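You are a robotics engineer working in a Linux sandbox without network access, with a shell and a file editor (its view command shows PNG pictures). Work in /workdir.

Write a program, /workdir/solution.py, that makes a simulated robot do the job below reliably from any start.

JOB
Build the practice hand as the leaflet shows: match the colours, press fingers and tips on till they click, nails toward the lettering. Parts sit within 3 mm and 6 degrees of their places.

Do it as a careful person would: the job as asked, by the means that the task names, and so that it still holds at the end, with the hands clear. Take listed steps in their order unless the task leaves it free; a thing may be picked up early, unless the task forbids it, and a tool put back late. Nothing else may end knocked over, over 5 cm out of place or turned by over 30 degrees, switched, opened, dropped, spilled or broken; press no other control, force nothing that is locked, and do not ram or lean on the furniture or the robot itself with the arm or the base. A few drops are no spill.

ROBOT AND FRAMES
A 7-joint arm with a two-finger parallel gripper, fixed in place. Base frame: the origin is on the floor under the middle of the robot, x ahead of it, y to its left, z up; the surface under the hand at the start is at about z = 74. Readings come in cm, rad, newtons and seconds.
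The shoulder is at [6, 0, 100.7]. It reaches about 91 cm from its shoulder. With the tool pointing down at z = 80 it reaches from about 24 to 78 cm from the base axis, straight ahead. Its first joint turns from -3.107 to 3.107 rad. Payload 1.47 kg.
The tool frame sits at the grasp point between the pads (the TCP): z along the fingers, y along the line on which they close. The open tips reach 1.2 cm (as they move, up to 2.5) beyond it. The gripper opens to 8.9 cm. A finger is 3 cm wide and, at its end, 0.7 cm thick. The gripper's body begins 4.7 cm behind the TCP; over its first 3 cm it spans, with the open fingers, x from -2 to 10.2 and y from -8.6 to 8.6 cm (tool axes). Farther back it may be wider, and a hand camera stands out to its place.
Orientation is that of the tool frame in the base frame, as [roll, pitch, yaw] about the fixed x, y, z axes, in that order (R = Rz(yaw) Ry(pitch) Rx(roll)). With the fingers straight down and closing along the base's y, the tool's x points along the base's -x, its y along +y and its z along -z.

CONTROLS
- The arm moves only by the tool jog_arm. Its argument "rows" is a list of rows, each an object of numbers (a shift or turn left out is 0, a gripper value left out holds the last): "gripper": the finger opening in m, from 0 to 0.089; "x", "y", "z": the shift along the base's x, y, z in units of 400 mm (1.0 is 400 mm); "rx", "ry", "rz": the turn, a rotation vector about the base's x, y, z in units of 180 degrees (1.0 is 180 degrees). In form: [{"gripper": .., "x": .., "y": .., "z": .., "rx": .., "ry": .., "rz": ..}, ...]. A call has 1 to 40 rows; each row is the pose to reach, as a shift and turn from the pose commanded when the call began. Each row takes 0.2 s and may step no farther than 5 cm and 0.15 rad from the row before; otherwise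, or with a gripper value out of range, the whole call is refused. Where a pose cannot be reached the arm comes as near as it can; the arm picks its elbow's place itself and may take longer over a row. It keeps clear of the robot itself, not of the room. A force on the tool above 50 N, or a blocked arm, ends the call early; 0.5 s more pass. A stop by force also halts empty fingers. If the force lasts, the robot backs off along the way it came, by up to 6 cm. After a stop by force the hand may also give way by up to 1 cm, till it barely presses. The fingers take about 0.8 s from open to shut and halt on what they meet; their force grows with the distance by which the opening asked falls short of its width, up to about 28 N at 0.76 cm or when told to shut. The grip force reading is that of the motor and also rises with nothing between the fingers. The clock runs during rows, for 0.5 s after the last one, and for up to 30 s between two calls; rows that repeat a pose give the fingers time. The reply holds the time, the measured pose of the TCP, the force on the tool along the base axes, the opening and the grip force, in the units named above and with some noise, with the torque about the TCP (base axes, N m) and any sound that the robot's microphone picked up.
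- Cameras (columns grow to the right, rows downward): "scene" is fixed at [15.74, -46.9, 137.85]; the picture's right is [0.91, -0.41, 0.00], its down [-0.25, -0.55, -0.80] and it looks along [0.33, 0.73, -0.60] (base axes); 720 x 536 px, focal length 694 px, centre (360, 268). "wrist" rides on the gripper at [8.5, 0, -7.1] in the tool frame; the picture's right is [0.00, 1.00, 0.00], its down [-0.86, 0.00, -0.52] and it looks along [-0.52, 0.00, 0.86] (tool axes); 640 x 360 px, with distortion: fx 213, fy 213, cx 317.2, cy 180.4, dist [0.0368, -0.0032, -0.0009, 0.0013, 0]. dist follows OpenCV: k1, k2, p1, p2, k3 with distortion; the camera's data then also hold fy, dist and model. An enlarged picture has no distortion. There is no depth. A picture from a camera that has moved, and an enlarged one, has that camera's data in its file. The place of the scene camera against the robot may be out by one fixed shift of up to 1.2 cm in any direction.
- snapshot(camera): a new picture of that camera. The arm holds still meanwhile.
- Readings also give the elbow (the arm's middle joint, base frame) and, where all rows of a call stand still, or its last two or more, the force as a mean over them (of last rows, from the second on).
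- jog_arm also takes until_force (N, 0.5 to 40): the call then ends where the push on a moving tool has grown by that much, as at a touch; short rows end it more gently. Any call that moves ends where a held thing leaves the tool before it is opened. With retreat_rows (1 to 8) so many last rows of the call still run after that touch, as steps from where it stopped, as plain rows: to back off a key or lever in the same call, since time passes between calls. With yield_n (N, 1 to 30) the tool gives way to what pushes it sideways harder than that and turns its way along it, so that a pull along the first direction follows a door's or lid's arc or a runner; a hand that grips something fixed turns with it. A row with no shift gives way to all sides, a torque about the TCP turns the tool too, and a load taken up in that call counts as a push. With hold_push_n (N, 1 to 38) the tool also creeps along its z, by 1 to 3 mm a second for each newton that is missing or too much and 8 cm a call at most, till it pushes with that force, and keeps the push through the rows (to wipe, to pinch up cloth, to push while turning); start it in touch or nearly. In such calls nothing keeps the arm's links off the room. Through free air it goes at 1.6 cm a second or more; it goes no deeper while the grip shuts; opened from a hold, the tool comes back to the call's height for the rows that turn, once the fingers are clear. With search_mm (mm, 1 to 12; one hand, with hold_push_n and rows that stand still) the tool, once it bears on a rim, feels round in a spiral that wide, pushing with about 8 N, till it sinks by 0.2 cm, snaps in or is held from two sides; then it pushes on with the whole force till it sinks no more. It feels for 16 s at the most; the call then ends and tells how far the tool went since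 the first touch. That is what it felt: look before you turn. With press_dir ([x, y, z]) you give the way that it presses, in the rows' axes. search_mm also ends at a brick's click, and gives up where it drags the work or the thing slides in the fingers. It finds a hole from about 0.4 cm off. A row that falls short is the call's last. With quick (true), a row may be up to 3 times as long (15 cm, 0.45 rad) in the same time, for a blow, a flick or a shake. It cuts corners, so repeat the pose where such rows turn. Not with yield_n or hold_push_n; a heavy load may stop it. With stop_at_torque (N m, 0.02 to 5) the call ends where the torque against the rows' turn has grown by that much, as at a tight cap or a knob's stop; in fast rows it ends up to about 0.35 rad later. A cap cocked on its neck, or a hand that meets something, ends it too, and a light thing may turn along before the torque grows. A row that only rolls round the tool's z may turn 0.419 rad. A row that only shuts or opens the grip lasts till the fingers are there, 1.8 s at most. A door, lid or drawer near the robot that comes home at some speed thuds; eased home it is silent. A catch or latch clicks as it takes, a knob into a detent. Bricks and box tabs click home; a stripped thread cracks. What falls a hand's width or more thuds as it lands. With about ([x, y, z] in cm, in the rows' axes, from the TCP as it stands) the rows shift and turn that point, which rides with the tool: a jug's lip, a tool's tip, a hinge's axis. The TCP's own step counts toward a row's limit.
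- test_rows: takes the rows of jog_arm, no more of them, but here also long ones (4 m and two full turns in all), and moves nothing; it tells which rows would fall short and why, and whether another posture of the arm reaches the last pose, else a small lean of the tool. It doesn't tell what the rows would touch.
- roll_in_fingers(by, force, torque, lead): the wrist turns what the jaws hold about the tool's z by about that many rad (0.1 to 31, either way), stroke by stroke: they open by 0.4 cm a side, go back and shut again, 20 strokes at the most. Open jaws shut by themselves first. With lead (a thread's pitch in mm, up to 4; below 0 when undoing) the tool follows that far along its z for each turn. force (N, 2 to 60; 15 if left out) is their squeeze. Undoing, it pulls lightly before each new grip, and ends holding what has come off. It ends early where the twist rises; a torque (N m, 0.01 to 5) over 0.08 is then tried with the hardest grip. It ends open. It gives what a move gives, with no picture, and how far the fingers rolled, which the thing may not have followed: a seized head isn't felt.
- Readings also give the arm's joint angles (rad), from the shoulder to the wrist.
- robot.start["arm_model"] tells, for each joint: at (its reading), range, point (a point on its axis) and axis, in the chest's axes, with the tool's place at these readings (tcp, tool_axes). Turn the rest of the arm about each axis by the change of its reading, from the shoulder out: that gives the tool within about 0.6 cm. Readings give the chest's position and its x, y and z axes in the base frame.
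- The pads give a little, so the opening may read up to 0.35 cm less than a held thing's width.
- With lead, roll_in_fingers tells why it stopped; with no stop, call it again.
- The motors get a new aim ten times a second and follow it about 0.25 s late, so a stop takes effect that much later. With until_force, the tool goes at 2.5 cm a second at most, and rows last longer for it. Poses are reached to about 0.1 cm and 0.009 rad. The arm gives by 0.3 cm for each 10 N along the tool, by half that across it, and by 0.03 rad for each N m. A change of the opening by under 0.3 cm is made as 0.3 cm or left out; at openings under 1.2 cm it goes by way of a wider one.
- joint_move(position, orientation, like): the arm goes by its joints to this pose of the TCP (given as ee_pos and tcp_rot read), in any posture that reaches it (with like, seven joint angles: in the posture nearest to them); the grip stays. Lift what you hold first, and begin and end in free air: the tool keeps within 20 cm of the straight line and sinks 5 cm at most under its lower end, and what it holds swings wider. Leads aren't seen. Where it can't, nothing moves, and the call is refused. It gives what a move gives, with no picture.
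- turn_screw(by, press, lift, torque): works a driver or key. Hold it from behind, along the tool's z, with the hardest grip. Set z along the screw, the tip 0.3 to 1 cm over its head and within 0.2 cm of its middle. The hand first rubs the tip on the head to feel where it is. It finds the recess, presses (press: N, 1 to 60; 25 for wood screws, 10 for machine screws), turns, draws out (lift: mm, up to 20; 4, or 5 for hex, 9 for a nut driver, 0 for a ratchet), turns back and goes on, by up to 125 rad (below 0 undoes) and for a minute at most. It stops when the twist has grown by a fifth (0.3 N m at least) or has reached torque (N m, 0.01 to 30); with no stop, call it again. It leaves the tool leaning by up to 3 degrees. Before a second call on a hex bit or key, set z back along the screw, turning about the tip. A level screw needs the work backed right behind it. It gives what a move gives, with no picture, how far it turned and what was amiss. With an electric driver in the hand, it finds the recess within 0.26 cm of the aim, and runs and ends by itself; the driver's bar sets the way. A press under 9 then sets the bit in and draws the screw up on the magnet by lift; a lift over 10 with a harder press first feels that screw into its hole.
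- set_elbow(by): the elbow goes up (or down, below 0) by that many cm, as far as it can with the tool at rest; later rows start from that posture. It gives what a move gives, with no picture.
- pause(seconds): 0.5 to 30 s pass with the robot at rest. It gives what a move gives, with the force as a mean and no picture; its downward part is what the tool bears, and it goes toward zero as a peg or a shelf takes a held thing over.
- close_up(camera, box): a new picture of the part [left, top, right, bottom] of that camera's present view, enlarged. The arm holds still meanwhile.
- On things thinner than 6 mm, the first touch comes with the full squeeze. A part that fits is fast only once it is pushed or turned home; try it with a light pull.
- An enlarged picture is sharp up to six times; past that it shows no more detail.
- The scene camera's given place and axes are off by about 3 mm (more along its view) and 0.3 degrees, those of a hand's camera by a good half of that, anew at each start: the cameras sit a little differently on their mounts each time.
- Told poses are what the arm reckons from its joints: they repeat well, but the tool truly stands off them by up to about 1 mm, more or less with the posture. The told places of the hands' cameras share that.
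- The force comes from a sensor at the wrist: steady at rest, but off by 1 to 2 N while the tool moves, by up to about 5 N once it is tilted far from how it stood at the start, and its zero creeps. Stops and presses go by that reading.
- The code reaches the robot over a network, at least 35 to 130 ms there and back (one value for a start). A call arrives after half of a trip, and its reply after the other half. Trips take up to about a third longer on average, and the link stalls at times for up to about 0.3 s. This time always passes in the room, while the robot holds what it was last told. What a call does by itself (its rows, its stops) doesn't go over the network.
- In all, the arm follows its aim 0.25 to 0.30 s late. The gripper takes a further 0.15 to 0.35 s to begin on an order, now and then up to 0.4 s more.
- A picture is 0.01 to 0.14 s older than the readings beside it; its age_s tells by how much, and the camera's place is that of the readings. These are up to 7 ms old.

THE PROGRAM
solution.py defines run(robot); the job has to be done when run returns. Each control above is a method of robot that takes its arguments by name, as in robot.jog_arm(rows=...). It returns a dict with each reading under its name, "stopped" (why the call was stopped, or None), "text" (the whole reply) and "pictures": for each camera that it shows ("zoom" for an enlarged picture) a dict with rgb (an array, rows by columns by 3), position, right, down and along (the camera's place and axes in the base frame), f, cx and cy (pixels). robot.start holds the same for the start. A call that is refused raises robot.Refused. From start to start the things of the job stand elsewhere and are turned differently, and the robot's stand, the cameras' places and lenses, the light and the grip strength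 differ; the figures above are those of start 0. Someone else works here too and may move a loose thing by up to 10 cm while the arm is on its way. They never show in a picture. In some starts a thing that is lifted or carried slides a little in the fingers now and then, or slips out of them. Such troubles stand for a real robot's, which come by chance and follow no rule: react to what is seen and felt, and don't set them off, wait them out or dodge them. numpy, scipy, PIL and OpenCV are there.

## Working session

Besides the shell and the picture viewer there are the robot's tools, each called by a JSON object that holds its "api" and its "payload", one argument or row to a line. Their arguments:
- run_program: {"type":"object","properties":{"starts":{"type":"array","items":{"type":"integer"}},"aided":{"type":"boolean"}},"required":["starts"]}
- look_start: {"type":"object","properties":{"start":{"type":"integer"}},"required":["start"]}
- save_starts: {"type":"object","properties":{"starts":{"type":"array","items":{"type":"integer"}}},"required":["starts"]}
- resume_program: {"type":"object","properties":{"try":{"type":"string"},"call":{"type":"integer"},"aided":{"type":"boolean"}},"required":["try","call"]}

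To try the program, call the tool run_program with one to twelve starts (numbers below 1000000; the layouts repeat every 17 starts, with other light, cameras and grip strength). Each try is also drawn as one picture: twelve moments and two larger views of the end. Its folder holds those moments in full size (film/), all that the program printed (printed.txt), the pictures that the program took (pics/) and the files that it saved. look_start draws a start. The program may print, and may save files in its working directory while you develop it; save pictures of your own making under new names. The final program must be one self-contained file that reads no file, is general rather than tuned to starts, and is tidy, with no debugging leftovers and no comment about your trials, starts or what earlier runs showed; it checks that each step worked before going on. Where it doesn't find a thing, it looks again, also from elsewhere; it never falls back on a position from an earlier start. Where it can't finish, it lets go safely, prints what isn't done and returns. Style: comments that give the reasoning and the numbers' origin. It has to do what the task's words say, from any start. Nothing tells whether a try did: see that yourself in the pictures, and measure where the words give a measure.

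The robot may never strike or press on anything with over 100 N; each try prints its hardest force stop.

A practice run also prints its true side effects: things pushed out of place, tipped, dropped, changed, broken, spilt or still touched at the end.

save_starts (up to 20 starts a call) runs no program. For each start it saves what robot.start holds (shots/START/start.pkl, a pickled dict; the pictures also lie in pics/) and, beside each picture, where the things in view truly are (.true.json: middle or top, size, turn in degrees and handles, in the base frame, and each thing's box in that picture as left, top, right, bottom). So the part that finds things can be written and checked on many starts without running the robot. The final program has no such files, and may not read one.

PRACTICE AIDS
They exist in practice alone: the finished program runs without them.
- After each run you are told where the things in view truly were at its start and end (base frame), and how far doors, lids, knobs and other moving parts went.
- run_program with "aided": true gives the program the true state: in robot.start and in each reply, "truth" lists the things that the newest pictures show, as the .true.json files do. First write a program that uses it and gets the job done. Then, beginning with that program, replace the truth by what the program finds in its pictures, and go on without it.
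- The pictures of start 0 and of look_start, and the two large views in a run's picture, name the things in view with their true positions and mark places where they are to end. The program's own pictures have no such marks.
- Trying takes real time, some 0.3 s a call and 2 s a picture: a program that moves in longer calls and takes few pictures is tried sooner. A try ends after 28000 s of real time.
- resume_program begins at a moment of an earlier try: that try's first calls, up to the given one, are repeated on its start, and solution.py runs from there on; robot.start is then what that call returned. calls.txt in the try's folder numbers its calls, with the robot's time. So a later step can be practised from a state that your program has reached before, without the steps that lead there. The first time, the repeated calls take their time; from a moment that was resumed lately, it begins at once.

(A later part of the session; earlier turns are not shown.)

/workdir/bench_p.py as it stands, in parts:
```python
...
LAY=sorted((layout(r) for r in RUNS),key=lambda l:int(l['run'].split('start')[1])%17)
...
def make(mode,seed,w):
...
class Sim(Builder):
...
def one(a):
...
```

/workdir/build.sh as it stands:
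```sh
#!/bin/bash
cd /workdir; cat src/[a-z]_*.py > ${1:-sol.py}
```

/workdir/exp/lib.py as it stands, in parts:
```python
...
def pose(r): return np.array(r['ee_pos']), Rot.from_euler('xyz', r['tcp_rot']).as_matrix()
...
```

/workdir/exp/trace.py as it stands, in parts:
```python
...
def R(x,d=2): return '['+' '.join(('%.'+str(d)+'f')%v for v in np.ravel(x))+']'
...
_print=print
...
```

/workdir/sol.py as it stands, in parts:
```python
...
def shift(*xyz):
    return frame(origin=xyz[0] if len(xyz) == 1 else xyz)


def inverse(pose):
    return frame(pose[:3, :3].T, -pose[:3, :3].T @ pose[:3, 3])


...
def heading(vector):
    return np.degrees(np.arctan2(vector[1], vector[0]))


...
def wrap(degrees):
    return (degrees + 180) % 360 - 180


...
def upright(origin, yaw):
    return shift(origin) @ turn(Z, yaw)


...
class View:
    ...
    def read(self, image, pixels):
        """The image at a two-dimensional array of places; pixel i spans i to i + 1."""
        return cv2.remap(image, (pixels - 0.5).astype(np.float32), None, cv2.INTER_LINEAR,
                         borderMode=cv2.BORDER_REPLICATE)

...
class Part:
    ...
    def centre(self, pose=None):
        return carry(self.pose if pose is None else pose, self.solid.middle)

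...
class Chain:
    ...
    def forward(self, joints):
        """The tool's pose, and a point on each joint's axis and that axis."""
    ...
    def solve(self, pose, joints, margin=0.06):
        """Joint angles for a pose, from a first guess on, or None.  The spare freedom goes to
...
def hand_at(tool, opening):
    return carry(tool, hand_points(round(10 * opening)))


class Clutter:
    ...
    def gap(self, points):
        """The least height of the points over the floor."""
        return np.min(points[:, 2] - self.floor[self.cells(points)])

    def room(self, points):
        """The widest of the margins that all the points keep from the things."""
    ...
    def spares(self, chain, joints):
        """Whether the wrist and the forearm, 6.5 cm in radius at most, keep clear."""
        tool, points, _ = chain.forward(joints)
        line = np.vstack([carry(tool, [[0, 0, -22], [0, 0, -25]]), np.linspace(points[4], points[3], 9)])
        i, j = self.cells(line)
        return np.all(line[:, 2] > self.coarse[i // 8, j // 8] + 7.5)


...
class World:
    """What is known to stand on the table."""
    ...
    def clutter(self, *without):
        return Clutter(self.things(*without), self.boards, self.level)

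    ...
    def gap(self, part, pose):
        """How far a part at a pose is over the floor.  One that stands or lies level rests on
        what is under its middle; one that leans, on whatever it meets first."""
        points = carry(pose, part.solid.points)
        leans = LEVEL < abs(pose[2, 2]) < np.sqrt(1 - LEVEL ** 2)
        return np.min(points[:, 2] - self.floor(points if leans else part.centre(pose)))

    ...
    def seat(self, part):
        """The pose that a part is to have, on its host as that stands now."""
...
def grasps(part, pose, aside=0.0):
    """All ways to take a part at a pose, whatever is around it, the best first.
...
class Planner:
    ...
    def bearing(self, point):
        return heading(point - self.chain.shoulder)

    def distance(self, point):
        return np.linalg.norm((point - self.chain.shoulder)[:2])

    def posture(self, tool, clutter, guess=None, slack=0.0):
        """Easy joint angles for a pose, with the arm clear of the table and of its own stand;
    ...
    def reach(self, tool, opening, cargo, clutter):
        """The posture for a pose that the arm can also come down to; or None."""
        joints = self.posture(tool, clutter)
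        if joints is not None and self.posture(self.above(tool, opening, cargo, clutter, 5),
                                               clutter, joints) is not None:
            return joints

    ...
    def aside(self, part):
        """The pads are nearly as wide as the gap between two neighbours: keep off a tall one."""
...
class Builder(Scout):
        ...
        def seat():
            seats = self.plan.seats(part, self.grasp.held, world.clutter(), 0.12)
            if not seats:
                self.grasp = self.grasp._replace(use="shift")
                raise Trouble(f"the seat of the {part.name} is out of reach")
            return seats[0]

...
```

```bash
cd /workdir && cat src/i_scout.py
```

```text
# ---------------------------------------------------------------- going about and looking

class Trouble(Exception):
    """A step did not go as planned."""


class Knock(Trouble):
    """The hand has run into something on a way that was thought to be free."""


class Scout:
    """Moves the hand about and keeps what is known of the world up to date."""
    TOUCH = 4.0       # newtons: twice the error of the force reading in motion
    # The share of its edges that a fit finds.  From near, a right one has 0.75 or more and a
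    # wrong one under 0.6; from afar the two overlap; where a part is no more, there are few.
    CLEAR, SURE, GONE = 0.75, 0.62, 0.35

    def __init__(self, robot):
        self.arm, self.world = Arm(robot), World()
        self.plan = Planner(self.arm, self.world)
        self.holds = self.grasp = None          # the part in the jaws, and how it is held

    def cargo(self):
        return self.holds and (self.holds.solid, self.grasp.held)

    def grips(self):
        """Whether the opening fits the held part; the pads give by up to 0.35 cm."""
        return -0.6 < self.arm.opening - self.grasp.width < 0.35

    def move(self, *stops, **options):
        """Jogs, and makes sure of having arrived."""
        arm = self.arm
        arm.jog(*stops, **options)
        stopped = arm.reply["stopped"]
        if stopped or apart(arm.tool, stops[-1]) > 0.5 or twist(arm.tool, stops[-1]) > 3:
            # A call also ends short of the robot's own body, and where a held part is lost.
            harmless = (not stopped or "until_force" in options or "robot's body" in stopped
                        or self.holds and not self.grips())
            raise (Trouble if harmless else Knock)(stopped or "the arm falls short")

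    def approach(self, goal):
        """Goes straight to a pose near things; a touch is trouble."""
        self.move(goal, step=0.5, until_force=self.TOUCH + 1)

    def rise(self, clutter, least=0):
        """Goes straight up till the hand is free to travel."""
        goal = self.plan.above(self.arm.aim, self.arm.opening, self.cargo(), clutter, least)
        if apart(goal, self.arm.aim) > 0.1:
            self.arm.jog(goal, step=2.0)

    def unwind(self):
        """Brings a twisted arm back to an easy posture, high enough for the hand to swing."""
        arm, high = self.arm, self.world.level + 42
        arm.jog(shift((high - arm.tool[2, 3]) * Z) @ arm.aim)
        bearing = self.plan.bearing(arm.tool[:3, 3])
        goal = tool_pose(carry(upright([*arm.chain.shoulder[:2], high], bearing), 42 * X), bearing + 180)
        arm.swing(goal, self.plan.posture(goal, Clutter([], [], self.world.level)))

    def travel(self, goal, joints, clutter):
        arm = self.arm
        self.rise(clutter)
        if not arm.chain.easy(self.plan.present(), 0.2):
            self.unwind()
        poses = None if joints is None else self.plan.route(goal, joints, clutter, self.cargo(), arm.opening)
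        if poses is None:
            raise Trouble("no clear way")
        for stretch in np.array_split(poses, len(poses) // 14 + 1):
            arm.lift_elbow()
            self.move(*stretch)
        TRACE("travelled", len(poses), joints, arm.joints - joints)

    def hover(self, tool, joints, least):
        """Travels to a place straight over a pose, higher by least or more."""
        clutter = self.world.clutter()
        goal = self.plan.above(tool, self.arm.opening, self.cargo(), clutter, least)
        self.travel(goal, self.plan.posture(goal, clutter, joints, 0.15), clutter)

    def face(self, target, yaw, slant, distance, off, screens=(), clutter=None):
        """Brings the camera to a viewpoint."""
        clutter = clutter or self.world.clutter()
        found = self.plan.viewpoint(target, yaw, slant, distance, off, clutter, self.cargo(), screens)
        if found is None:
            raise Trouble("no viewpoint")
        self.travel(*found, clutter)

    def overlook(self, point):
        """Looks down on a point from over the height of the leaflet, whatever stands around."""
        point = np.append(point[:2], self.world.level)
        sky = Clutter([], [], self.world.level + 27)
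        self.rise(self.world.clutter() if self.world.boards else sky)
        self.face(point, self.plan.bearing(point) + 180, 0, 42.5, 20, clutter=sky)
        return self.arm.view(point, 100)

    def tiles(self, point):
        """Views of 42 by 60 cm about a point, at 15 pixels to the cm."""
        yaw = heading(self.arm.tool[:3, 0])
        return [self.arm.view(carry(upright(point, yaw), place), 12)
                for place in block((-9, 9), (-9, 9), (0,))]

    def close_view(self, part, pose=None):
        return self.arm.view(part.centre(pose), 1.1 * part.solid.radius + 0.4)

    def sweep(self, near):
        """Places to search from, all round the robot, the nearest to a point first."""
        bearing = self.plan.bearing(near)
        return [carry(upright(self.plan.chain.shoulder, bearing + more), 55 * X)
                for more in (0, 35, -35, 70, -70)]

    def locate_boards(self):
        """Flies over the table till both boards show.  Returns their poses and the views."""
        arm, level = self.arm, self.world.level
        scene = arm.robot.start["pictures"]["scene"]
        views = [View(scene, camera_pose(scene)), arm.view(carry(arm.tool, 30 * Z), 100)]
        for view in views:
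            view.balance()
        seen = [points.mean(0) for view in views
                for points in patches(view, "board", level + BOARD_THICK, 60, 600)]
        seen = [point for point in seen if 25 < self.plan.distance(point) < 95]
        middle = [(np.min(seen, 0) + np.max(seen, 0)) / 2] if seen else []
        wide = []
        for point in middle + seen + self.sweep(arm.tool[:3, 3]):
            wide.append(self.overlook(point))
            arm.gains = arm.gains * wide[-1].balance()
            if not arm.calibrated and not self.holds:
                arm.calibrate()
            boards = find_boards(wide, level)
            if all(pose is not None for pose in boards):
                return boards, wide
        raise Trouble("the boards are not to be seen")

    def survey(self):
        """Finds the boards, the base, the leaflet and all the loose parts."""
        arm, world = self.arm, self.world
        boards, wide = self.locate_boards()
        TRACE("calibrated", arm.calibrated, arm.mount[:3, 3], arm.gains)
        places = [pose[:3, 3] for pose in boards]
        tiles = [arm.view((places[0] + places[1]) / 2, 13)]
        for place in sorted(places, key=self.plan.distance, reverse=True):
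            for side in (-8, 8):        # two viewpoints tell heights
                wide.append(self.overlook(carry(upright(place, self.plan.bearing(place)), side * Y)))
                tiles += self.tiles(place)
        world.boards, world.fixtures = [], []
        for board, pose in zip(BOARDS, boards):
            solid = board_solid(board[0])
            pose = face_pins(board, fit(solid, pose, tiles, flat(pose, 0.05))[0], tiles)
            world.boards.append((solid, pose))
            world.fixtures.append((pins_solid(*board[1:]), pose))
        self.seek(world.base, (places[0] + places[1]) / 2, tiles + wide)
        leaflet = find_leaflet(wide, world.base.pose)
        if leaflet is None:
            raise Trouble("the leaflet is not to be seen")
        world.fixtures.append((leaflet_solid(), leaflet))
        loose = [part for part in world.parts if not part.built and part is not self.holds]
        for part in loose:
            part.pose = None
        # A finger's peg may pass for a nail, but not the other way round: tips come last.
        for part in sorted(loose, key=lambda p: p.kind == "tip"):
            self.recognise(part, tiles, self.CLEAR)
        for part in loose:
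            if part.pose is None:
                self.seek(part, places[part.kind in ("ring", "palm")], tiles)
        TRACE("survey", views=tiles + wide)

    def recognise(self, part, views, least=SURE):
        """Searches views for a part.  Returns the quality of the find, or 0 if it is under least."""
        world = self.world
        others = world.fixtures if part is world.base else world.things(part) + self.carried()
        floor = world.level + (part is not world.base) * BOARD_THICK / 2
        found = search(part, views, floor, others)
        TRACE("recognise", part, found)
        if not found or found[0][0] < least:
            return 0.0
        quality, pose = found[0]
        if part is world.base:
            side = lettering(pose, views)
            TRACE("lettering", side)
            if abs(side) < 0.05:
                return 0.0
            pose = pose @ turn(Z, 180 * (side < 0))
        else:       # from one viewpoint the distance is known least
            rested = world.settle(part, pose, views[0].eye)
            rested, fair = fit(part.solid, rested, views, world.on_floor(part, rested), others)
            pose = rested if fair > quality - 0.1 else pose
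        world.move(part, pose)
        return quality

    def spot(self, part, views):
        """Tells whether views from afar show a part.  A doubtful find is checked from as near
        as may be while the palm, 10 cm tall, might stand anywhere."""
        world = self.world
        quality = self.recognise(part, views, self.SURE if part is world.base else self.GONE)
        if part is world.base or not 0 < quality < self.CLEAR:
            return quality > 0
        centre, part.pose = part.centre(), None
        clutter = Clutter(world.things(), [], world.level + 11)
        nearer = self.plan.viewpoint(centre, self.plan.bearing(centre) + 180, 0, 23, 14, clutter,
                                     self.cargo(), world.things())
        if nearer is None:
            return False
        self.travel(*nearer, clutter)
        return self.recognise(part, [self.arm.view(centre, part.solid.radius + 3)]) > 0

    def seek(self, part, near, views=()):
        """Searches for a part: in the views at hand, about a point, then all over the table."""
        world = self.world
        around = [carry(upright(near, self.plan.bearing(near)), offset)
                  for offset in ((0, 0, 0), (-8, 14, 0), (-8, -14, 0))]
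        if views and self.spot(part, views):
            return
        for point in around + [pose[:3, 3] for _, pose in world.boards] + self.sweep(near):
            wide = self.overlook(point)
            if self.spot(part, self.tiles(np.append(point[:2], world.level)) + [wide]):
                return
        raise Trouble(f"the {part.name} is not to be seen")

    def confirm(self, part, views, prior, least=SURE, sure=SURE):
        """Fits a part anew where it is thought to be; tells whether it is there.  The fit is
        kept if it is sure."""
        pose, quality = fit(part.solid, part.pose, views, prior, self.world.things(part) + self.carried())
        TRACE("confirm", part, pose, quality, views=views)
        if quality >= sure:
            self.world.move(part, pose)
        return quality >= least

    def carried(self):
        return [(self.holds.solid, self.arm.tool @ self.grasp.held)] if self.holds else []

    def look_over(self, part, yaw):
        """Looks down on a loose part and on those around it.  It takes a second viewpoint to
        tell how one lies that does not stand."""
        world, centre = self.world, part.centre()
        close, around = [], []
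        for slant in (0,) if part.pose[2, 2] > 0.99 else (0, 24):
            self.face(centre, yaw, slant, 16 + 2 * part.solid.radius, 14, world.things(part))
            close.append(self.close_view(part))
            around.append([self.arm.view(centre, radius) for radius in (6.5, 13)])
        lost = [] if self.confirm(part, close, world.on_floor(part, part.pose)) else [part]
        for other in world.loose(centre, 20, part):
            views = [view for pair in around
                     for view in [view for view in pair if in_sight(other, view, world.things(other))][:1]]
            if views and not self.confirm(other, views, world.on_floor(other, other.pose, 0.2), self.GONE):
                lost.append(other)
        places = [other.centre() for other in lost]
        for other in lost:
            other.pose = None
        for other in lost:
            self.recognise(other, sum(around, close))
        for other, place in zip(lost, places):
            if other.pose is None:
                self.seek(other, place)
        if part in lost:
            raise Trouble(f"the {part.name} has moved")

    def check_base(self, target, yaw):
        """Looks straight down on a point of the hand, and makes sure that the base is where it was."""
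        world, base = self.world, self.world.base
        self.face(target, yaw, 0, 15, 4, world.things())
        if not self.confirm(base, [self.arm.view(base.centre(), 10)], world.on_seat(base, 0.15)):
            self.seek(base, base.centre())
            raise Trouble("the base has moved")
```

```bash
cd /workdir && cat src/j_build.py; cat bench_p.py
```

```text
# ---------------------------------------------------------------- building

def in_jaws(part, tool, held, play=0.0):
    """A prior for a held part.  The pads keep it square to them, but a round part may have
    rolled.  The camera can't tell a shift along the fingers from one across the pads; the
    first is known from the floor, unless the part has slid by about play cm."""
    back, pinch = inverse(tool), carry(inverse(held), 1.5 * Z)

    def prior(pose):
        moved = carry(back @ pose, pinch) - 1.5 * Z
        turned = np.degrees(cv2.Rodrigues((back @ pose @ inverse(held))[:3, :3])[0][:, 0])
        rolled = turned @ held[:3, 2] * (part.kind in ("finger", "tip"))
        turned = (turned - rolled * held[:3, 2]) / [1, 1 + 20 * play, 1]
        return np.hstack([moved / [0.15, 0.12, 0.03 + play], turned, rolled / 8])
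    return prior


class Builder(Scout):
    """Takes the parts and puts them together."""
    # The chamfers catch 1.5 mm.  After a miss the aim is varied (cm, along the tool's x and y);
    # x comes first, as the camera tells it least well.
    AIMS = ((0, 0), (0, 0), (0.15, 0), (-0.15, 0), (0, 0.15), (0, -0.15), (0.3, 0), (-0.3, 0))
    ASKEW = 4.0       # degrees: the task allows a nail 6, and the pictures are good to 2
    PALM_PLAY = 2.0   # degrees to either side, from the slot's clearance on the post

    def check_grip(self, play):
        """Measures how the part sits in the jaws.  If it is more than play cm from where it
        should be, it has slid: it is then to be set down and taken anew, not fitted."""
        arm, part, grasp = self.arm, self.holds, self.grasp
        arm.settle()
        if not self.grips():
            raise Trouble(f"the {part.name} is not in the jaws")
        guess = arm.tool @ grasp.held
        view = self.close_view(part, guess)
        view.shaded = 0.5           # between the jaws the colours are dim
        pose, quality = fit(part.solid, guess, [view], in_jaws(part, arm.tool, grasp.held),
                            reaches=(0.25, 0.2, 0.12, 0.1, 0.08))
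        TRACE("held", part, pose, quality, guess, views=[view])
        if quality < 0.7 or np.linalg.norm(part.centre(pose) - part.centre(guess)) > play:
            slid, better = fit(part.solid, guess, [view], in_jaws(part, arm.tool, grasp.held, 0.4),
                               reaches=(0.9, 0.7, 0.5, 0.35, 0.2, 0.12, 0.08))
            TRACE("held", part, slid, better, guess, views=[view])
            if better > quality + 0.1:
                pose, quality = slid, better
            part.doubts += 1
            if grasp.use == "fit" and part.doubts <= 3:
                grasp = grasp._replace(use="shift")
        self.grasp = grasp._replace(held=inverse(arm.tool) @ pose) if quality > self.SURE else grasp

    def let_go(self):
        """Opens the jaws a little, notes where the part is and draws the hand up from it."""
        part, grasp = self.holds, self.grasp
        part.pose, part.misses = self.arm.tool @ grasp.held, []
        self.holds = self.grasp = None
        self.arm.grip(max(self.arm.opening, grasp.width) + 1.0)
        self.rise(self.world.clutter(), 2)

    def close_on(self, part, grasp):
        """Comes down on a part from straight over it, and grips it."""
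        arm = self.arm
        self.move(self.plan.above(grasp.tool, grasp.opening, None, self.world.clutter(), 2),
                  opening=grasp.opening)
        arm.jog(grasp.tool, step=0.5, until_force=self.TOUCH)
        if arm.reply["stopped"]:
            if arm.tool[2, 3] - grasp.tool[2, 3] > 0.25:
                raise Trouble(f"the hand touched something over the {part.name}")
            arm.jog(shift(0.08 * Z) @ arm.tool)         # off the floor
        arm.grip(0.0)
        held = inverse(arm.tool) @ grasp.tool @ grasp.held
        held[1, 3] = grasp.held[1, 3]           # the jaws centre it
        self.holds, self.grasp = part, grasp._replace(held=held)
        if not self.grips():
            self.holds = self.grasp = None
            arm.grip(grasp.opening)
            raise Trouble(f"the jaws missed the {part.name}")

    def take(self, part, uses=("fit", "stand", "shift")):
        """Picks a part up; tells whether there was room to."""
        plan, world = self.plan, self.world
        grasp = plan.grasp(part, uses=uses)
        self.look_over(part, heading(-grasp.tool[:3, 0]) if grasp else plan.bearing(part.centre()) + 180)
        grasp = plan.grasp(part, uses=uses, like=grasp and grasp.tool)
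        if grasp is None:
            return False
        TRACE("grasp", part, grasp)
        try:
            self.arm.grip(grasp.opening)
            self.hover(grasp.tool, grasp.joints, 2)
            # From here the camera sees the part from the side, which shows its nail best.
            if not self.confirm(part, [self.close_view(part)], world.on_floor(part, part.pose, 0.06)):
                raise Trouble(f"the {part.name} has moved")
            better = plan.grasp(part, uses=(grasp.use,), like=grasp.tool, within=25)
            if better is None:
                raise Trouble(f"too little room to take the {part.name} that way")
            grasp = better
            TRACE("grasp", part, grasp)
            self.close_on(part, grasp)
        except Trouble:
            part.misses.append(grasp.tool)
            raise
        part.pose, part.misses = None, []
        self.rise(world.clutter(), 2)
        self.check_grip(0.3)
        return True

    def make_room(self, part):
        """Picks up a loose part that is in the way of another."""
        other = self.plan.blocker(part)
        if other is None:
            raise Trouble(f"no way to take the {part.name}")
        self.take(other, ("stand", "shift"))

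    def set_down(self):
        """Puts the held part on a free place, upright if that is what it was taken for."""
        arm, part = self.arm, self.holds
        landing = self.plan.landing(part, self.grasp._replace(tool=arm.tool))
        if landing is None:
            raise Trouble(f"no place for the {part.name}")
        tool, joints = landing
        part.misses.append(tool)            # if this place fails, another is next
        wanted = tool @ self.grasp.held
        self.hover(tool, joints, 2)
        self.check_grip(0.3)
        tool = wanted @ inverse(self.grasp.held)
        self.approach(shift(1.5 * Z) @ tool)
        arm.jog(shift(-1.5 * Z) @ tool, step=0.3, until_force=self.TOUCH - 1)
        TRACE("set down", arm.tool[:3, 3] - tool[:3, 3])
        if self.grips() and not (arm.reply["stopped"] and arm.tool[2, 3] < tool[2, 3] + 0.6):
            raise Trouble(f"the {part.name} does not meet the table where it should")
        self.let_go()
        part.pose = shift(-self.world.gap(part, part.pose) * Z) @ part.pose

    def aim(self, part):
        """Brings the held part over its post or peg.  Returns the tool's pose that seats it, or
        None if the part has to be taken anew."""
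        arm, world = self.arm, self.world
        host, depth = world.host(part), world.depth(part)

        def seat():
            seats = self.plan.seats(part, self.grasp.held, world.clutter(), 0.12)
            if not seats:
                self.grasp = self.grasp._replace(use="shift")
                raise Trouble(f"the seat of the {part.name} is out of reach")
            return seats[0]

        def top():
            return carry(world.seat(part), depth * Z)

        # First from straight above, where an error of height does no harm.
        self.check_base(top(), heading(-seat()[0][:3, 0]))
        self.confirm(host, [arm.view(top(), 3.5 if host.kind == "finger" else 6.5)], world.on_seat(host, 0.2))
        # Then with the part and its place in one picture, so that the camera's errors cancel;
        # unless a taller neighbour hides the place.
        self.hover(*seat(), depth + 1.4)
        self.check_grip(0.15)
        view = arm.view(top(), 3.5 if host.kind == "finger" else 5)
        shows = len(outline(host.solid, host.pose, view, world.things(host) + self.carried())[0]) > 25
        if shows and not self.confirm(host, [view], world.on_seat(host, 0.06), self.GONE):
            host.right = False
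            raise Trouble(f"the {host.name} has moved")
        return seat()[0] if self.grasp.use == "fit" else None

    def height(self):
        """How far the held part is over its seat."""
        return (self.arm.tool @ self.grasp.held)[2, 3] - self.world.seat(self.holds)[2, 3]

    def slide_on(self, part, tool):
        """Lowers the held part onto its post or peg, till it has surely caught."""
        arm, depth = self.arm, self.world.depth(part)
        goal = tool @ shift(*self.AIMS[part.jams % len(self.AIMS)], 0)
        over = shift((depth + 0.3) * Z) @ goal
        self.approach(over)
        arm.settle()
        arm.jog(over, shift(-0.3 * Z) @ goal, step=0.3, until_force=self.TOUCH + 1)
        TRACE("slid", arm.tool[:3, 3] - tool[:3, 3])
        # A tip sits tight from 2.5 mm on, and a chamfer takes a push too.  On the flat top of
        # the peg a push would only twist the part in the jaws.
        if depth - 0.35 < self.height() < depth - 0.02:
            arm.push(12)
            TRACE("pushed", 12, arm.tool[:3, 3] - tool[:3, 3])
        if self.height() > depth - 0.35 or not self.grips():
            part.jams += 1
            arm.jog(shift((depth + 1 - self.height()) * Z) @ arm.tool, step=0.5)
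            raise Trouble(f"the {part.name} does not go on")

    def press(self, part):
        """Pushes the held part home, harder step by step, and eases off again.  Ring and palm
        only slide; fingers and tips click at 35 N at the most."""
        arm, clicks = self.arm, part.kind in ("finger", "tip")

        def home():
            return arm.clicks > 0 if clicks else self.height() < 0.25

        for newtons in (14, 20, 26, 32, 38, 38) if clicks else (8, 16):
            # The palm tips on its post under the load, which lowers the outer pegs by 5 mm.
            if not home() and self.height() > -0.9:
                arm.push(newtons)
                TRACE("pushed", newtons, (arm.tool @ self.grasp.held - self.world.seat(part))[:3, 3], arm.clicks)
        if arm.reply["wrist_force"][2] > 6:
            arm.push(3, 8)
        TRACE("eased", (arm.tool @ self.grasp.held - self.world.seat(part))[:3, 3], arm.clicks)
        part.home = home()
        if self.height() < -0.7 and not (clicks and part.home):
            self.grasp = self.grasp._replace(use="shift")
            raise Trouble(f"the {part.name} has missed its place")

    def mount(self):
        """Puts the held part on its seat."""
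        part = self.holds
        tool = self.aim(part)
        if tool is not None:
            self.arm.clicks = 0
            self.slide_on(part, tool)
            self.press(part)
            self.let_go()
            part.pose, part.built = self.world.seat(part), True

    def inspect(self, part):
        """Makes sure that a part is on its seat; one that is not counts as loose again."""
        world, yaw = self.world, heading(-self.arm.tool[:3, 0])
        if part is not world.base:
            seat = world.seat(part)
            world.move(part, seat @ turn(Z, heading((inverse(seat) @ part.pose)[:3, 0])))
        for turned in (0, 70, 140):
            if turned or not in_sight(part, self.close_view(part), []):
                self.face(part.centre(), yaw + turned, 36, 11 + 2 * part.solid.radius, 10, world.things(part))
            # What was felt to go home needs less proof.
            if self.confirm(part, [self.close_view(part)], world.on_seat(part, 0.12),
                            self.GONE if part.home else self.SURE):
                TRACE("seated", part)
                return
        self.check_base(part.centre(), yaw)
        if part is not world.base:
            part.built = part.home = False
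            raise Trouble(f"the {part.name} is not on its seat")

    def reseat(self, part):
        """Grips a part on its seat again, turns its nail right and presses it home."""
        arm, world = self.arm, self.world
        grasp = self.plan.regrip(part)
        if grasp is None:
            raise Trouble(f"no way to grip the {part.name} again")
        self.rise(world.clutter(), 2)
        arm.grip(grasp.opening)
        self.hover(grasp.tool, grasp.joints, 2)
        self.close_on(part, grasp)
        arm.clicks = int(part.home)
        try:
            wrong = world.askew(part)
            if abs(wrong) > self.ASKEW / 2:
                # The palm goes along as far as its play lets it: turn it back afterwards.
                play = np.sign(wrong) * self.PALM_PLAY
                for degrees in (-wrong - play, play):
                    arm.jog(nudge(arm.aim, np.radians([0, 0, 0, 0, 0, degrees]), part.pose[:3, 3]),
                            stop_at_torque=0.4)
            self.press(part)
        finally:
            self.let_go()
            part.pose = world.seat(part)

    def review(self):
        """Looks at the finished hand from the side of the nails, from two places."""
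        world = self.world
        tips = [part for part in world.parts if part.kind == "tip"]
        views = []
        for side in (-30, 30):
            self.face(np.mean([tip.centre() for tip in tips], axis=0),
                      heading(world.base.pose[:3, 1]) + side, 36, 17, 10)
            views.append([self.close_view(tip) for tip in tips])
        for tip, pair in zip(tips, zip(*views)):
            tip.right = (self.confirm(tip, pair, world.on_seat(tip, 0.12, 15), 0.5, 0.5)
                         and abs(world.askew(tip)) < self.ASKEW)
            TRACE("seated", tip)

    def advance(self, part):
        """Does what a part needs next."""
        world = self.world
        for other in world.parts:
            if other.pose is None and other is not self.holds:
                self.seek(other, self.arm.tool[:3, 3])
        if self.holds and (self.holds is not part or self.grasp.use != "fit"):
            self.set_down()
        elif self.holds:
            self.mount()
        elif not part.built:
            if not self.take(part):
                self.make_room(part)
        else:
            self.inspect(part)
            part.right = part.home and abs(world.askew(part)) < self.ASKEW
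            if not part.right:
                self.reseat(part)

    def build(self):
        """Builds the parts in, in the order of the leaflet, and reviews the hand."""
        steps, reviews, knocks, surveyed = Counter(), 0, 0, False
        while True:
            part = next((part for part in self.world.parts if not part.right), None)
            if part is None and reviews == 3:
                return
            steps[part] += 1
            if steps[part] > 45 or knocks > 2:      # an untroubled part takes five steps at the most
                raise Trouble("too many tries")
            TRACE("build", part, steps[part])
            try:
                if not surveyed:
                    self.survey()
                    surveyed = True
                elif part:
                    self.advance(part)
                else:
                    reviews += 1
                    self.review()
                    if all(part.right for part in self.world.parts):
                        return
            except (Trouble, self.arm.robot.Refused) as trouble:
                print(f"Trying again: {trouble}")
                if self.holds and not self.grips():
                    self.holds = self.grasp = None
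                if isinstance(trouble, Knock):      # then nothing is certain any more
                    knocks, surveyed = knocks + 1, False
                    self.arm.jog(shift(10 * Z) @ self.arm.tool, step=1.0, until_force=15)

    def withdraw(self):
        """Sets down what is still in the jaws and takes the hand clear."""
        for attempt in range(3):
            try:
                if self.holds and self.grips():
                    self.set_down()
                self.holds = self.grasp = None
                return self.rise(self.world.clutter(), 10)
            except (Trouble, self.arm.robot.Refused) as trouble:
                print(f"While withdrawing: {trouble}")


def run(robot):
    builder = Builder(robot)
    try:
        builder.build()
    except (Trouble, robot.Refused) as trouble:
        print(f"Giving up: {trouble}")
    builder.withdraw()
    undone = [part.name for part in builder.world.parts[1:] if not part.right]
    print("Not done: " + ", ".join(undone) if undone else "The hand is built.")
# planning bench: fake arm, true poses.  usage: bench_p.py mode first last
exec(open('/workdir/off.py').read())
from multiprocessing import Pool
cv2.setNumThreads(1)
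EV=[]; VERB=False
def TRACE(tag,*a,**k):
    if tag=='grasp':
        EV.append(('grasp',a[0].name,a[1].use,a[1].joints,a[1].merit))
        if VERB: _print('   grasp',a[0].name,a[1].use,'%.2f'%a[1].merit,R(a[1].joints,1),R(a[0].centre(),1))
    if tag=='build' and VERB: _print(a[0] and a[0].name,a[1])
    if tag=='build' and len([e for e in EV if e[0]=='trouble'])>7: raise SystemExit
def print(*a):
    EV.append(('trouble',' '.join(a)))
    if VERB: _print(*a)
def in_sight(*a): return True
def outline(*a): return [range(99)]
RUNS=[r[len('/workdir/runs/'):] for r in sorted(glob.glob('/workdir/runs/02[34]_*'))]
def layout(run):
    st=pickle.load(open(sorted(glob.glob(f'/workdir/runs/{run}/state/*.pkl'))[0],'rb'))
    c0,c1=[p[:3,3] for p in st['boards']]; F=upright((c0+c1)/2,heading(c0-c1))
    return dict(F=F,boards=[inverse(F)@p for p in st['boards']],leaf=inverse(F)@st['fixtures'][2],parts=[inverse(F)@p['pose'] for p in st['parts']],run=run)
LAY=sorted((layout(r) for r in RUNS),key=lambda l:int(l['run'].split('start')[1])%17)
def clash(so,P,things,grow=0.0):
    pts=carry(P,surface(so.corners,0.25))
    return any(s.contains(p,pts).any() for s,p in things if np.linalg.norm(carry(p,s.middle)-carry(P,so.middle))<s.radius+so.radius)
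def make(mode,seed,w):
    rng=np.random.default_rng(seed); pick=lambda:LAY[rng.integers(17)]
    if mode=='real': A=B=C=D=LAY[seed%17]; F=A['F']
    else:
        A,B,C,D,E=[pick() for _ in range(5)]; F=E['F']
        if abs(heading(F[:3,0])+45)<10:
            s=np.array([rng.uniform(22,39),rng.uniform(-59,-48),0]); s[0]=min(s[0],39-(-s[1]-49)*0.9); F=upright([6,0,74],-45)@shift(-s)
    bo=[F@A['boards'][0],F@B['boards'][1]]
    w.boards=[(board_solid(b[0]),p) for b,p in zip(BOARDS,bo)]
    w.fixtures=[(pins_solid(*b[1:]),p) for b,p in zip(BOARDS,bo)]+[(leaflet_solid(),F@D['leaf'])]
    w.base.pose=F@C['parts'][0]@turn(Z,0 if mode=='real' else rng.uniform(0,360))
    w.ring.pose,w.palm.pose=F@B['parts'][1],F@B['parts'][2]
    for p,P in list(zip(w.parts,A['parts']))[3:]: p.pose=F@P
    if mode=='real': return
    for p in w.parts[1:]:
        if clash(p.solid,p.pose,[(w.base.solid,w.base.pose),w.fixtures[2]]) or mode=='rand' and rng.random()<0.8: p.pose=None
    for p in w.parts[1:]:
        while p.pose is None:
            big=p.kind in('ring','palm'); b=bo[big]
            at=carry(b,[rng.uniform(-10,10),rng.uniform(-12,12),0] if big else [rng.uniform(-13,16),rng.uniform(-15,13),0]); at[2]=w.floor(at)
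            if p.kind=='ring' or p.kind=='palm' and rng.random()<0.7: P=upright(at,rng.uniform(0,360))
            else:
                roll=rng.choice([0,180]) if big else rng.choice([103,-103,125,-125,180,0])
                P=lying(at,rng.uniform(0,360),roll); P=nudge(P,np.append([0,0,0],unit(np.cross(Z,P[:3,2]))*(0.065 if big else 0.03)),at)
                P=shift(at[0]-p.centre(P)[0],at[1]-p.centre(P)[1],at[2]-carry(P,p.solid.points)[:,2].min())@P
            pts=carry(P,p.solid.points); low=pts[pts[:,2]<at[2]+0.5]
            if w.floor(pts).max()>at[2]+0.01 or np.mean(w.floor(low)==at[2])<0.7 or np.linalg.norm(p.centre(P)[:2]-[6,0])>(83 if big else 72): continue
            if not clash(p.solid,P,w.things()): p.pose=P
class FakeArm(Arm):
    def __init__(s,robot):
        Arm.__init__(s,robot); s.rows=0
    def settle(s): pass
    def lift_elbow(s): pass
    def view(s,*a): return None
    def swing(s,pose,joints): EV.append(('trouble','unwind')); s.tool=s.aim=pose; s.joints=joints
    def push(s,*a): pass
    def jog(s,*stops,opening=None,step=4.8,**o):
        s.reply=dict(stopped=None,wrist_force=[0,0,0])
        if opening is not None: s.opening=max(opening,s.least())
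        if o.get('until_force')==3: stops=[shift(1.5*Z)@stops[-1]]; s.reply['stopped']='force'
        for p in stops:
            j=s.chain.solve(p,s.joints,0.0)
            if j is None: EV.append(('trouble','no ik')); return
            s.joints,s.tool,s.aim=j,p,p; s.rows+=1
class Sim(Builder):
    def __init__(s,mode,seed):
        robot=Fake(RUNS[0]); s.arm,s.world=FakeArm(robot),World(); s.plan=Planner(s.arm,s.world); s.holds=s.grasp=None
        make(mode,seed,s.world); s.arm.least=lambda:1.8; s.rng=np.random.default_rng(seed)
    def survey(s): s.overlook(s.world.boards[1][1][:3,3]); s.overlook(s.world.boards[0][1][:3,3])
    def confirm(s,*a): return True
    def check_grip(s,*a): pass
    def grips(s): return True
    def let_go(s):
        p=s.holds; Builder.let_go(s); p.pose=nudge(p.pose,np.array([*s.rng.normal(0,0.05,2),0,0,0,s.rng.normal(0,0.07)]),p.centre())
    def slide_on(s,part,tool): s.arm.jog(tool); EV.append(('mount',part.name,s.arm.joints))
    def press(s,part): part.home=True
    def inspect(s,part):
        if s.plan.regrip(part) is None: EV.append(('note','no regrip '+part.name))
    def review(s):
        Builder.review(s)
        for p in s.world.parts[3:]:
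            if p.kind=='tip' and s.plan.regrip(p) is None: EV.append(('note','no late regrip '+p.name))
def one(a):
    EV.clear(); t=time.process_time(); b=Sim(*a)
    try: b.build()
    except (Trouble,SystemExit): pass
    except Exception: EV.append(('trouble',traceback.format_exc()[-400:]))
    todo=[p.name for p in b.world.parts if not p.right]
    g=[e for e in EV if e[0]=='grasp'][1::2]
    line='%s %d %s cpu %.0f grasps %d shifts %d J1 %.2f %s %s'%(*a,'FAIL '+todo[0] if todo else 'ok',time.process_time()-t,len(g),sum(e[2]=='shift' for e in g),max([e[3][0]+0.7*e[3][2] for e in g],default=0),dict(Counter(e[1].replace('Trying again: ','') for e in EV if e[0]=='trouble')) or '',[e[1] for e in EV if e[0]=='note'] or '')
    _print(line,flush=True); return b
def quiet(a): one(a)
if __name__=='__main__' and len(sys.argv)>3:
    with Pool(int(sys.argv[4]) if len(sys.argv)>4 else 2) as P: P.map(quiet,[(sys.argv[1],s) for s in range(int(sys.argv[2]),int(sys.argv[3]))],1)
```

```bash
cd /workdir && ./build.sh && cat > /tmp/d1.py <<'E'
import sys
sys.argv=sys.argv[:1]
exec(open('/workdir/bench_p.py').read())
VERB=True
b=one(('real',9))
p=[p for p in b.world.parts if not p.right][0]
_print(p.name,R(p.centre(),1),R(p.pose[:3,2]), 'seat',R(b.world.seat(p)[:3,3],1), heading(b.world.base.pose[:3,0]))
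cl=b.world.clutter(p)
for g in grasps(p,p.pose,b.plan.aside(p))[:6]:
    if g.use=='fit':
        tool=b.world.seat(p)@inverse(g.held)
        j=b.plan.chain.solve(tool,[np.radians(b.plan.bearing(tool[:3,3])),0.5,0,1.5,0,1.1,0])
        _print(g.use,R(j),b.plan.posture(tool,cl) is not None,cl.room(hand_at(shift(9*Z)@tool,5)),b.plan.reach(g.tool,3,None,cl))
E
./x /tmp/d1.py 2>&1 | tail -30
```

```text
green tip 4
green tip 5
blue tip 1
   grasp blue tip stand -0.07 [1.2 0.2 -0.1 2.5 0.7 0.8 0.7] [14.3 35.4 75.1]
   grasp blue tip stand -0.07 [1.2 0.2 -0.1 2.5 0.7 0.8 0.7] [14.3 35.4 75.1]
blue tip 2
blue tip 3
   grasp blue tip fit -0.48 [0.7 0.2 0.1 2.5 -0.0 0.5 -1.1] [35.0 29.2 75.8]
   grasp blue tip fit -0.48 [0.7 0.2 0.1 2.5 -0.0 0.5 -1.1] [35.0 29.2 75.8]
blue tip 4
blue tip 5
purple tip 1
Trying again: no way to take the purple tip
purple tip 2
Trying again: no way to take the purple tip
purple tip 3
Trying again: no way to take the purple tip
purple tip 4
Trying again: no way to take the purple tip
purple tip 5
Trying again: no way to take the purple tip
purple tip 6
Trying again: no way to take the purple tip
purple tip 7
Trying again: no way to take the purple tip
purple tip 8
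Trying again: no way to take the purple tip
purple tip 9
real 9 FAIL purple tip cpu 37 grasps 20 shifts 0 J1 1.84 {'no way to take the purple tip': 8} 
purple tip [33.2 43.4 73.9] [0.94 0.35 -0.01] seat [13.2 53.7 89.2] -25.323143620365396
```

```bash
cd /workdir && sed -i "s/('real',9)/('real',5)/" /tmp/d1.py && ./x /tmp/d1.py 2>&1 | tail -30
```

```text
purple tip 26
purple tip 27
   grasp purple tip shift -3.38 [0.5 0.4 -0.0 2.0 0.0 0.7 0.0] [51.4 27.7 77.2]
   grasp purple tip shift -3.38 [0.5 0.4 -0.0 2.0 0.0 0.7 0.0] [51.4 27.7 77.2]
purple tip 28
Trying again: no place for the purple tip
purple tip 29
Trying again: no place for the purple tip
purple tip 30
Trying again: no place for the purple tip
purple tip 31
Trying again: no place for the purple tip
purple tip 32
Trying again: no place for the purple tip
purple tip 33
Trying again: no place for the purple tip
purple tip 34
Trying again: no place for the purple tip
purple tip 35
Trying again: no place for the purple tip
purple tip 36
real 5 FAIL purple tip cpu 99 grasps 36 shifts 15 J1 1.66 {'no place for the purple tip': 8} 
Traceback (most recent call last):
  File "<string>", line 1, in <module>
    exec(open('/tmp/d1.py').read())
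    ~~~~^^^^^^^^^^^^^^^^^^^^^^^^^^^
  File "<string>", line 7, in <module>
  File "sol+trace", line 563, in centre
  File "sol+trace", line 41, in carry
TypeError: 'NoneType' object is not subscriptable
```

```bash
cd /workdir && cat > /tmp/d1.py <<'E'
import sys
sys.argv=sys.argv[:1]
exec(open('/workdir/bench_p.py').read())
for i,l in enumerate(LAY):
    w=World(); make('real',i,w)
    _print(i,l['run'],[(p.name,round(w.gap(p,p.pose),2),round(p.pose[2,2],2)) for p in w.parts[1:] if abs(w.gap(p,p.pose))>0.2])
VERB=True
b=one(('real',5))
E
./x /tmp/d1.py 2>&1 | grep -v "^[a-z ]* [0-9]*$" | awk 'NR<=17 || /purple tip/' | head -40
```

```text
0 023_start102 []
1 023_start103 []
2 023_start104 [('red finger', np.float64(-0.21), np.float64(-0.03)), ('orange finger', np.float64(-0.21), np.float64(-0.01)), ('blue tip', np.float64(-0.21), np.float64(-0.04))]
3 023_start105 [('blue tip', np.float64(0.8), np.float64(-0.07))]
4 023_start106 []
5 023_start107 [('orange finger', np.float64(-0.22), np.float64(0.01)), ('purple finger', np.float64(-0.2), np.float64(-0.02)), ('blue tip', np.float64(-0.25), np.float64(-0.02))]
6 023_start108 [('ring', np.float64(-0.28), np.float64(1.0)), ('green finger', np.float64(-0.2), np.float64(-0.01))]
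7 023_start109 []
8 023_start110 []
9 024_start111 [('green finger', np.float64(0.21), np.float64(-0.0)), ('blue tip', np.float64(0.26), np.float64(-0.07)), ('purple tip', np.float64(-1.69), np.float64(-0.01))]
10 024_start112 []
11 024_start113 []
12 024_start114 []
13 024_start115 [('ring', np.float64(-0.23), np.float64(0.95))]
14 024_start116 []
15 024_start117 []
16 024_start118 []
   grasp purple tip stand -0.47 [0.4 1.1 -0.0 1.0 0.2 1.7 0.3] [52.4 27.9 74.6]
   grasp purple tip stand -0.47 [0.4 1.1 -0.0 1.0 0.2 1.7 0.3] [52.4 27.9 74.6]
   grasp purple tip shift -3.02 [0.6 0.5 -0.0 2.0 0.0 0.7 0.5] [51.7 28.0 75.8]
   grasp purple tip shift -3.02 [0.6 0.5 -0.0 2.0 0.0 0.7 0.5] [51.7 28.0 75.8]
   grasp purple tip shift -3.02 [0.6 0.5 -0.0 2.0 0.0 0.7 0.5] [51.7 28.0 75.8]
   grasp purple tip shift -3.02 [0.6 0.5 -0.0 2.0 0.0 0.7 0.5] [51.7 28.0 75.8]
   grasp purple tip shift -3.02 [0.6 0.5 -0.0 2.0 0.0 0.7 0.5] [51.7 27.9 75.8]
   grasp purple tip shift -3.02 [0.6 0.5 -0.0 2.0 0.0 0.7 0.5] [51.7 27.9 75.8]
   grasp purple tip shift -3.04 [0.5 0.5 0.1 2.0 -0.1 0.7 -0.9] [51.7 27.9 75.8]
   grasp purple tip shift -3.04 [0.5 0.5 0.1 2.0 -0.1 0.7 -0.9] [51.7 27.9 75.8]
   grasp purple tip shift -3.02 [0.6 0.5 -0.1 2.0 0.0 0.7 0.6] [51.8 27.9 75.8]
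   grasp purple tip shift -3.02 [0.6 0.5 -0.1 2.0 0.0 0.7 0.6] [51.8 27.9 75.8]
   grasp purple tip shift -3.04 [0.5 0.5 0.1 2.0 -0.1 0.7 -0.9] [51.7 28.0 75.8]
   grasp purple tip shift -3.04 [0.5 0.5 0.1 2.0 -0.1 0.7 -0.9] [51.7 28.0 75.8]
   grasp purple tip shift -3.23 [0.3 0.5 0.3 2.0 -0.2 0.7 -2.4] [51.7 28.0 75.8]
   grasp purple tip shift -3.23 [0.3 0.5 0.3 2.0 -0.2 0.7 -2.4] [51.7 28.0 75.8]
   grasp purple tip shift -3.04 [0.5 0.5 0.1 2.0 -0.1 0.7 -0.9] [51.7 28.0 75.8]
   grasp purple tip shift -3.04 [0.5 0.5 0.1 2.0 -0.1 0.7 -0.9] [51.7 28.0 75.8]
   grasp purple tip shift -3.04 [0.5 0.5 0.1 2.0 -0.1 0.7 -0.9] [51.7 28.1 75.8]
   grasp purple tip shift -3.04 [0.5 0.5 0.1 2.0 -0.1 0.7 -0.9] [51.7 28.1 75.8]
   grasp purple tip shift -3.02 [0.6 0.5 -0.0 2.0 0.0 0.7 0.5] [51.7 27.9 75.8]
   grasp purple tip shift -3.02 [0.6 0.5 -0.0 2.0 0.0 0.7 0.5] [51.7 27.9 75.8]
   grasp purple tip shift -3.04 [0.5 0.5 0.1 2.0 -0.1 0.7 -0.9] [51.7 28.1 75.8]
```

```bash
cd /workdir && cat > /tmp/d1.py <<'E'
import sys
sys.argv=sys.argv[:1]
exec(open('/workdir/bench_p.py').read())
b=Sim('real',5); w=b.world
for p in w.parts[1:-1]:
    p.pose=w.seat(p); p.built=True
p=w.parts[-1]; p.pose=upright([51.7,28,74],0)
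_print('seat',R(w.seat(p)[:3,3],1), heading(w.base.pose[:3,0]), b.plan.distance(w.seat(p)[:3,3]), b.plan.bearing(w.seat(p)[:3,3]), R(w.base.pose[:3,3],1), R(w.fixtures[2][1][:3,3],1), heading(w.fixtures[2][1][:3,0]))
cl=w.clutter(p)
for g in grasps(p,p.pose,b.plan.aside(p))[:6]:
    if g.use=='fit':
        tool=b.world.seat(p)@inverse(g.held)
        j=b.plan.chain.solve(tool,[np.radians(b.plan.bearing(tool[:3,3])),0.5,0,1.5,0,1.1,0])
        _print(g.use,R(j),b.plan.posture(tool,cl) is not None,b.plan.posture(shift(6*Z)@tool,cl) is not None,cl.spares(b.plan.chain,j),cl.room(hand_at(shift(9*Z)@tool,5)),b.plan.reach(g.tool,3,None,cl))
_print(R(b.plan.chain.low),R(b.plan.chain.high))
E
./x /tmp/d1.py 2>&1 | tail
```

```text
seat [32.4 63.4 88.8] 49.63232518157703 68.6632195865256 67.40298313161558 [30.3 60.8 73.7] [44.7 71.4 73.9] -51.71854360946785
fit [1.09 0.91 0.19 0.84 -0.15 1.40 -2.77] True False True 2.0 [ 0.32  0.53  0.23  1.96 -0.19  0.67 -2.47]
fit [1.19 0.90 -0.02 0.85 0.02 1.39 0.30] True False True 2.0 [ 0.59  0.51 -0.05  1.96  0.04  0.67  0.52]
[-3.05 -2.02 -3.05 -0.05 -3.05 -1.66 -3.05] [3.05 2.06 3.05 3.16 3.05 3.11 3.05]
```

```bash
cd /workdir && cat > /tmp/d1.py <<'E'
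import sys
sys.argv=sys.argv[:1]
exec(open('/workdir/bench_p.py').read())
b=Sim('real',5); w=b.world; ch=b.plan.chain
for j4 in np.arange(0,1.3,0.1):
    t,p,a=ch.forward(np.array([0,0.9,0,j4,0,0.9+ (1.4-j4)*0 ,0]))
    # vertical tool: reach at TCP z
    out=[]
    for z in (76,90,97):
        best=0
        for j2 in np.arange(0,2,0.005):
            j=np.array([0,j2,0,j4,0,np.pi-j2-j4,0]); t=ch.forward(j)[0]
            if abs(t[2,3]-z)<0.2: best=t[0,3]-6
        out.append(round(best,1))
    _print(round(j4,1),out,R(t[:3,2]))
for i in range(17):
    w=World(); make('real',i,w)
    _print(i,round(b.plan.distance(w.base.pose[:3,3]),1),round(b.plan.bearing(w.base.pose[:3,3])),round(wrap(heading(w.base.pose[:3,0])-b.plan.bearing(w.base.pose[:3,3]))),[round(b.plan.distance(w.seat(p)[:3,3]),1) for p in w.parts if p.kind=='tip'])
E
./x /tmp/d1.py 2>&1 | sed 's/np.float64//g' | tail -40
```

```text
0.0 [(71.2), (69.7), (67.7)] [-0.00 0.00 -1.00]
0.1 [(71.8), (70.2), (68.3)] [-0.00 0.00 -1.00]
0.2 [(72.2), (70.6), (68.6)] [-0.00 0.00 -1.00]
0.3 [(72.4), (70.9), (69.0)] [-0.00 0.00 -1.00]
0.4 [(72.5), (70.9), (69.0)] [-0.00 0.00 -1.00]
0.5 [(72.4), (70.8), (68.9)] [-0.00 0.00 -1.00]
0.6 [(72.2), (70.6), (68.7)] [-0.00 0.00 -1.00]
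0.7 [(71.8), (70.2), (68.3)] [-0.00 0.00 -1.00]
0.8 [(71.2), (69.6), (67.6)] [-0.00 0.00 -1.00]
0.9 [(70.5), (68.9), (66.9)] [-0.00 0.00 -1.00]
1.0 [(69.6), (68.0), (66.0)] [-0.00 0.00 -1.00]
1.1 [(68.6), (67.0), (64.9)] [-0.00 0.00 -1.00]
1.2 [(67.4), (65.8), (63.6)] [-0.00 0.00 -1.00]
0 46.5 34 -164 [(52.4), (49.6), (47.5), (45.4), (43.3)]
1 61.1 88 70 [(59.2), (60.0), (60.7), (61.4), (62.2)]
2 47.8 24 -61 [(45.1), (46.2), (47.2), (48.3), (49.4)]
3 56.9 69 59 [(53.9), (55.2), (56.3), (57.4), (58.6)]
4 59.2 77 -139 [(64.0), (61.7), (60.0), (58.4), (56.8)]
5 65.5 68 -19 [(59.7), (62.4), (64.5), (66.6), (68.7)]
6 61.5 75 -36 [(56.6), (58.9), (60.7), (62.4), (64.2)]
7 56.2 77 154 [(61.8), (59.2), (57.2), (55.2), (53.3)]
8 61.2 76 -127 [(65.1), (63.3), (61.9), (60.6), (59.3)]
9 55.3 86 -111 [(57.8), (56.5), (55.6), (54.9), (54.2)]
10 50.2 31 -49 [(46.4), (48.1), (49.5), (50.9), (52.5)]
11 48.1 28 138 [(52.9), (50.6), (48.9), (47.3), (45.7)]
12 55.6 82 3 [(49.4), (52.3), (54.5), (56.7), (58.9)]
13 60.3 73 82 [(59.8), (59.9), (60.1), (60.4), (60.8)]
14 58.2 74 -36 [(53.3), (55.5), (57.3), (59.1), (60.9)]
15 55.0 73 -151 [(60.5), (58.0), (56.0), (54.1), (52.2)]
16 62.6 79 11 [(56.5), (59.4), (61.5), (63.7), (65.9)]
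```

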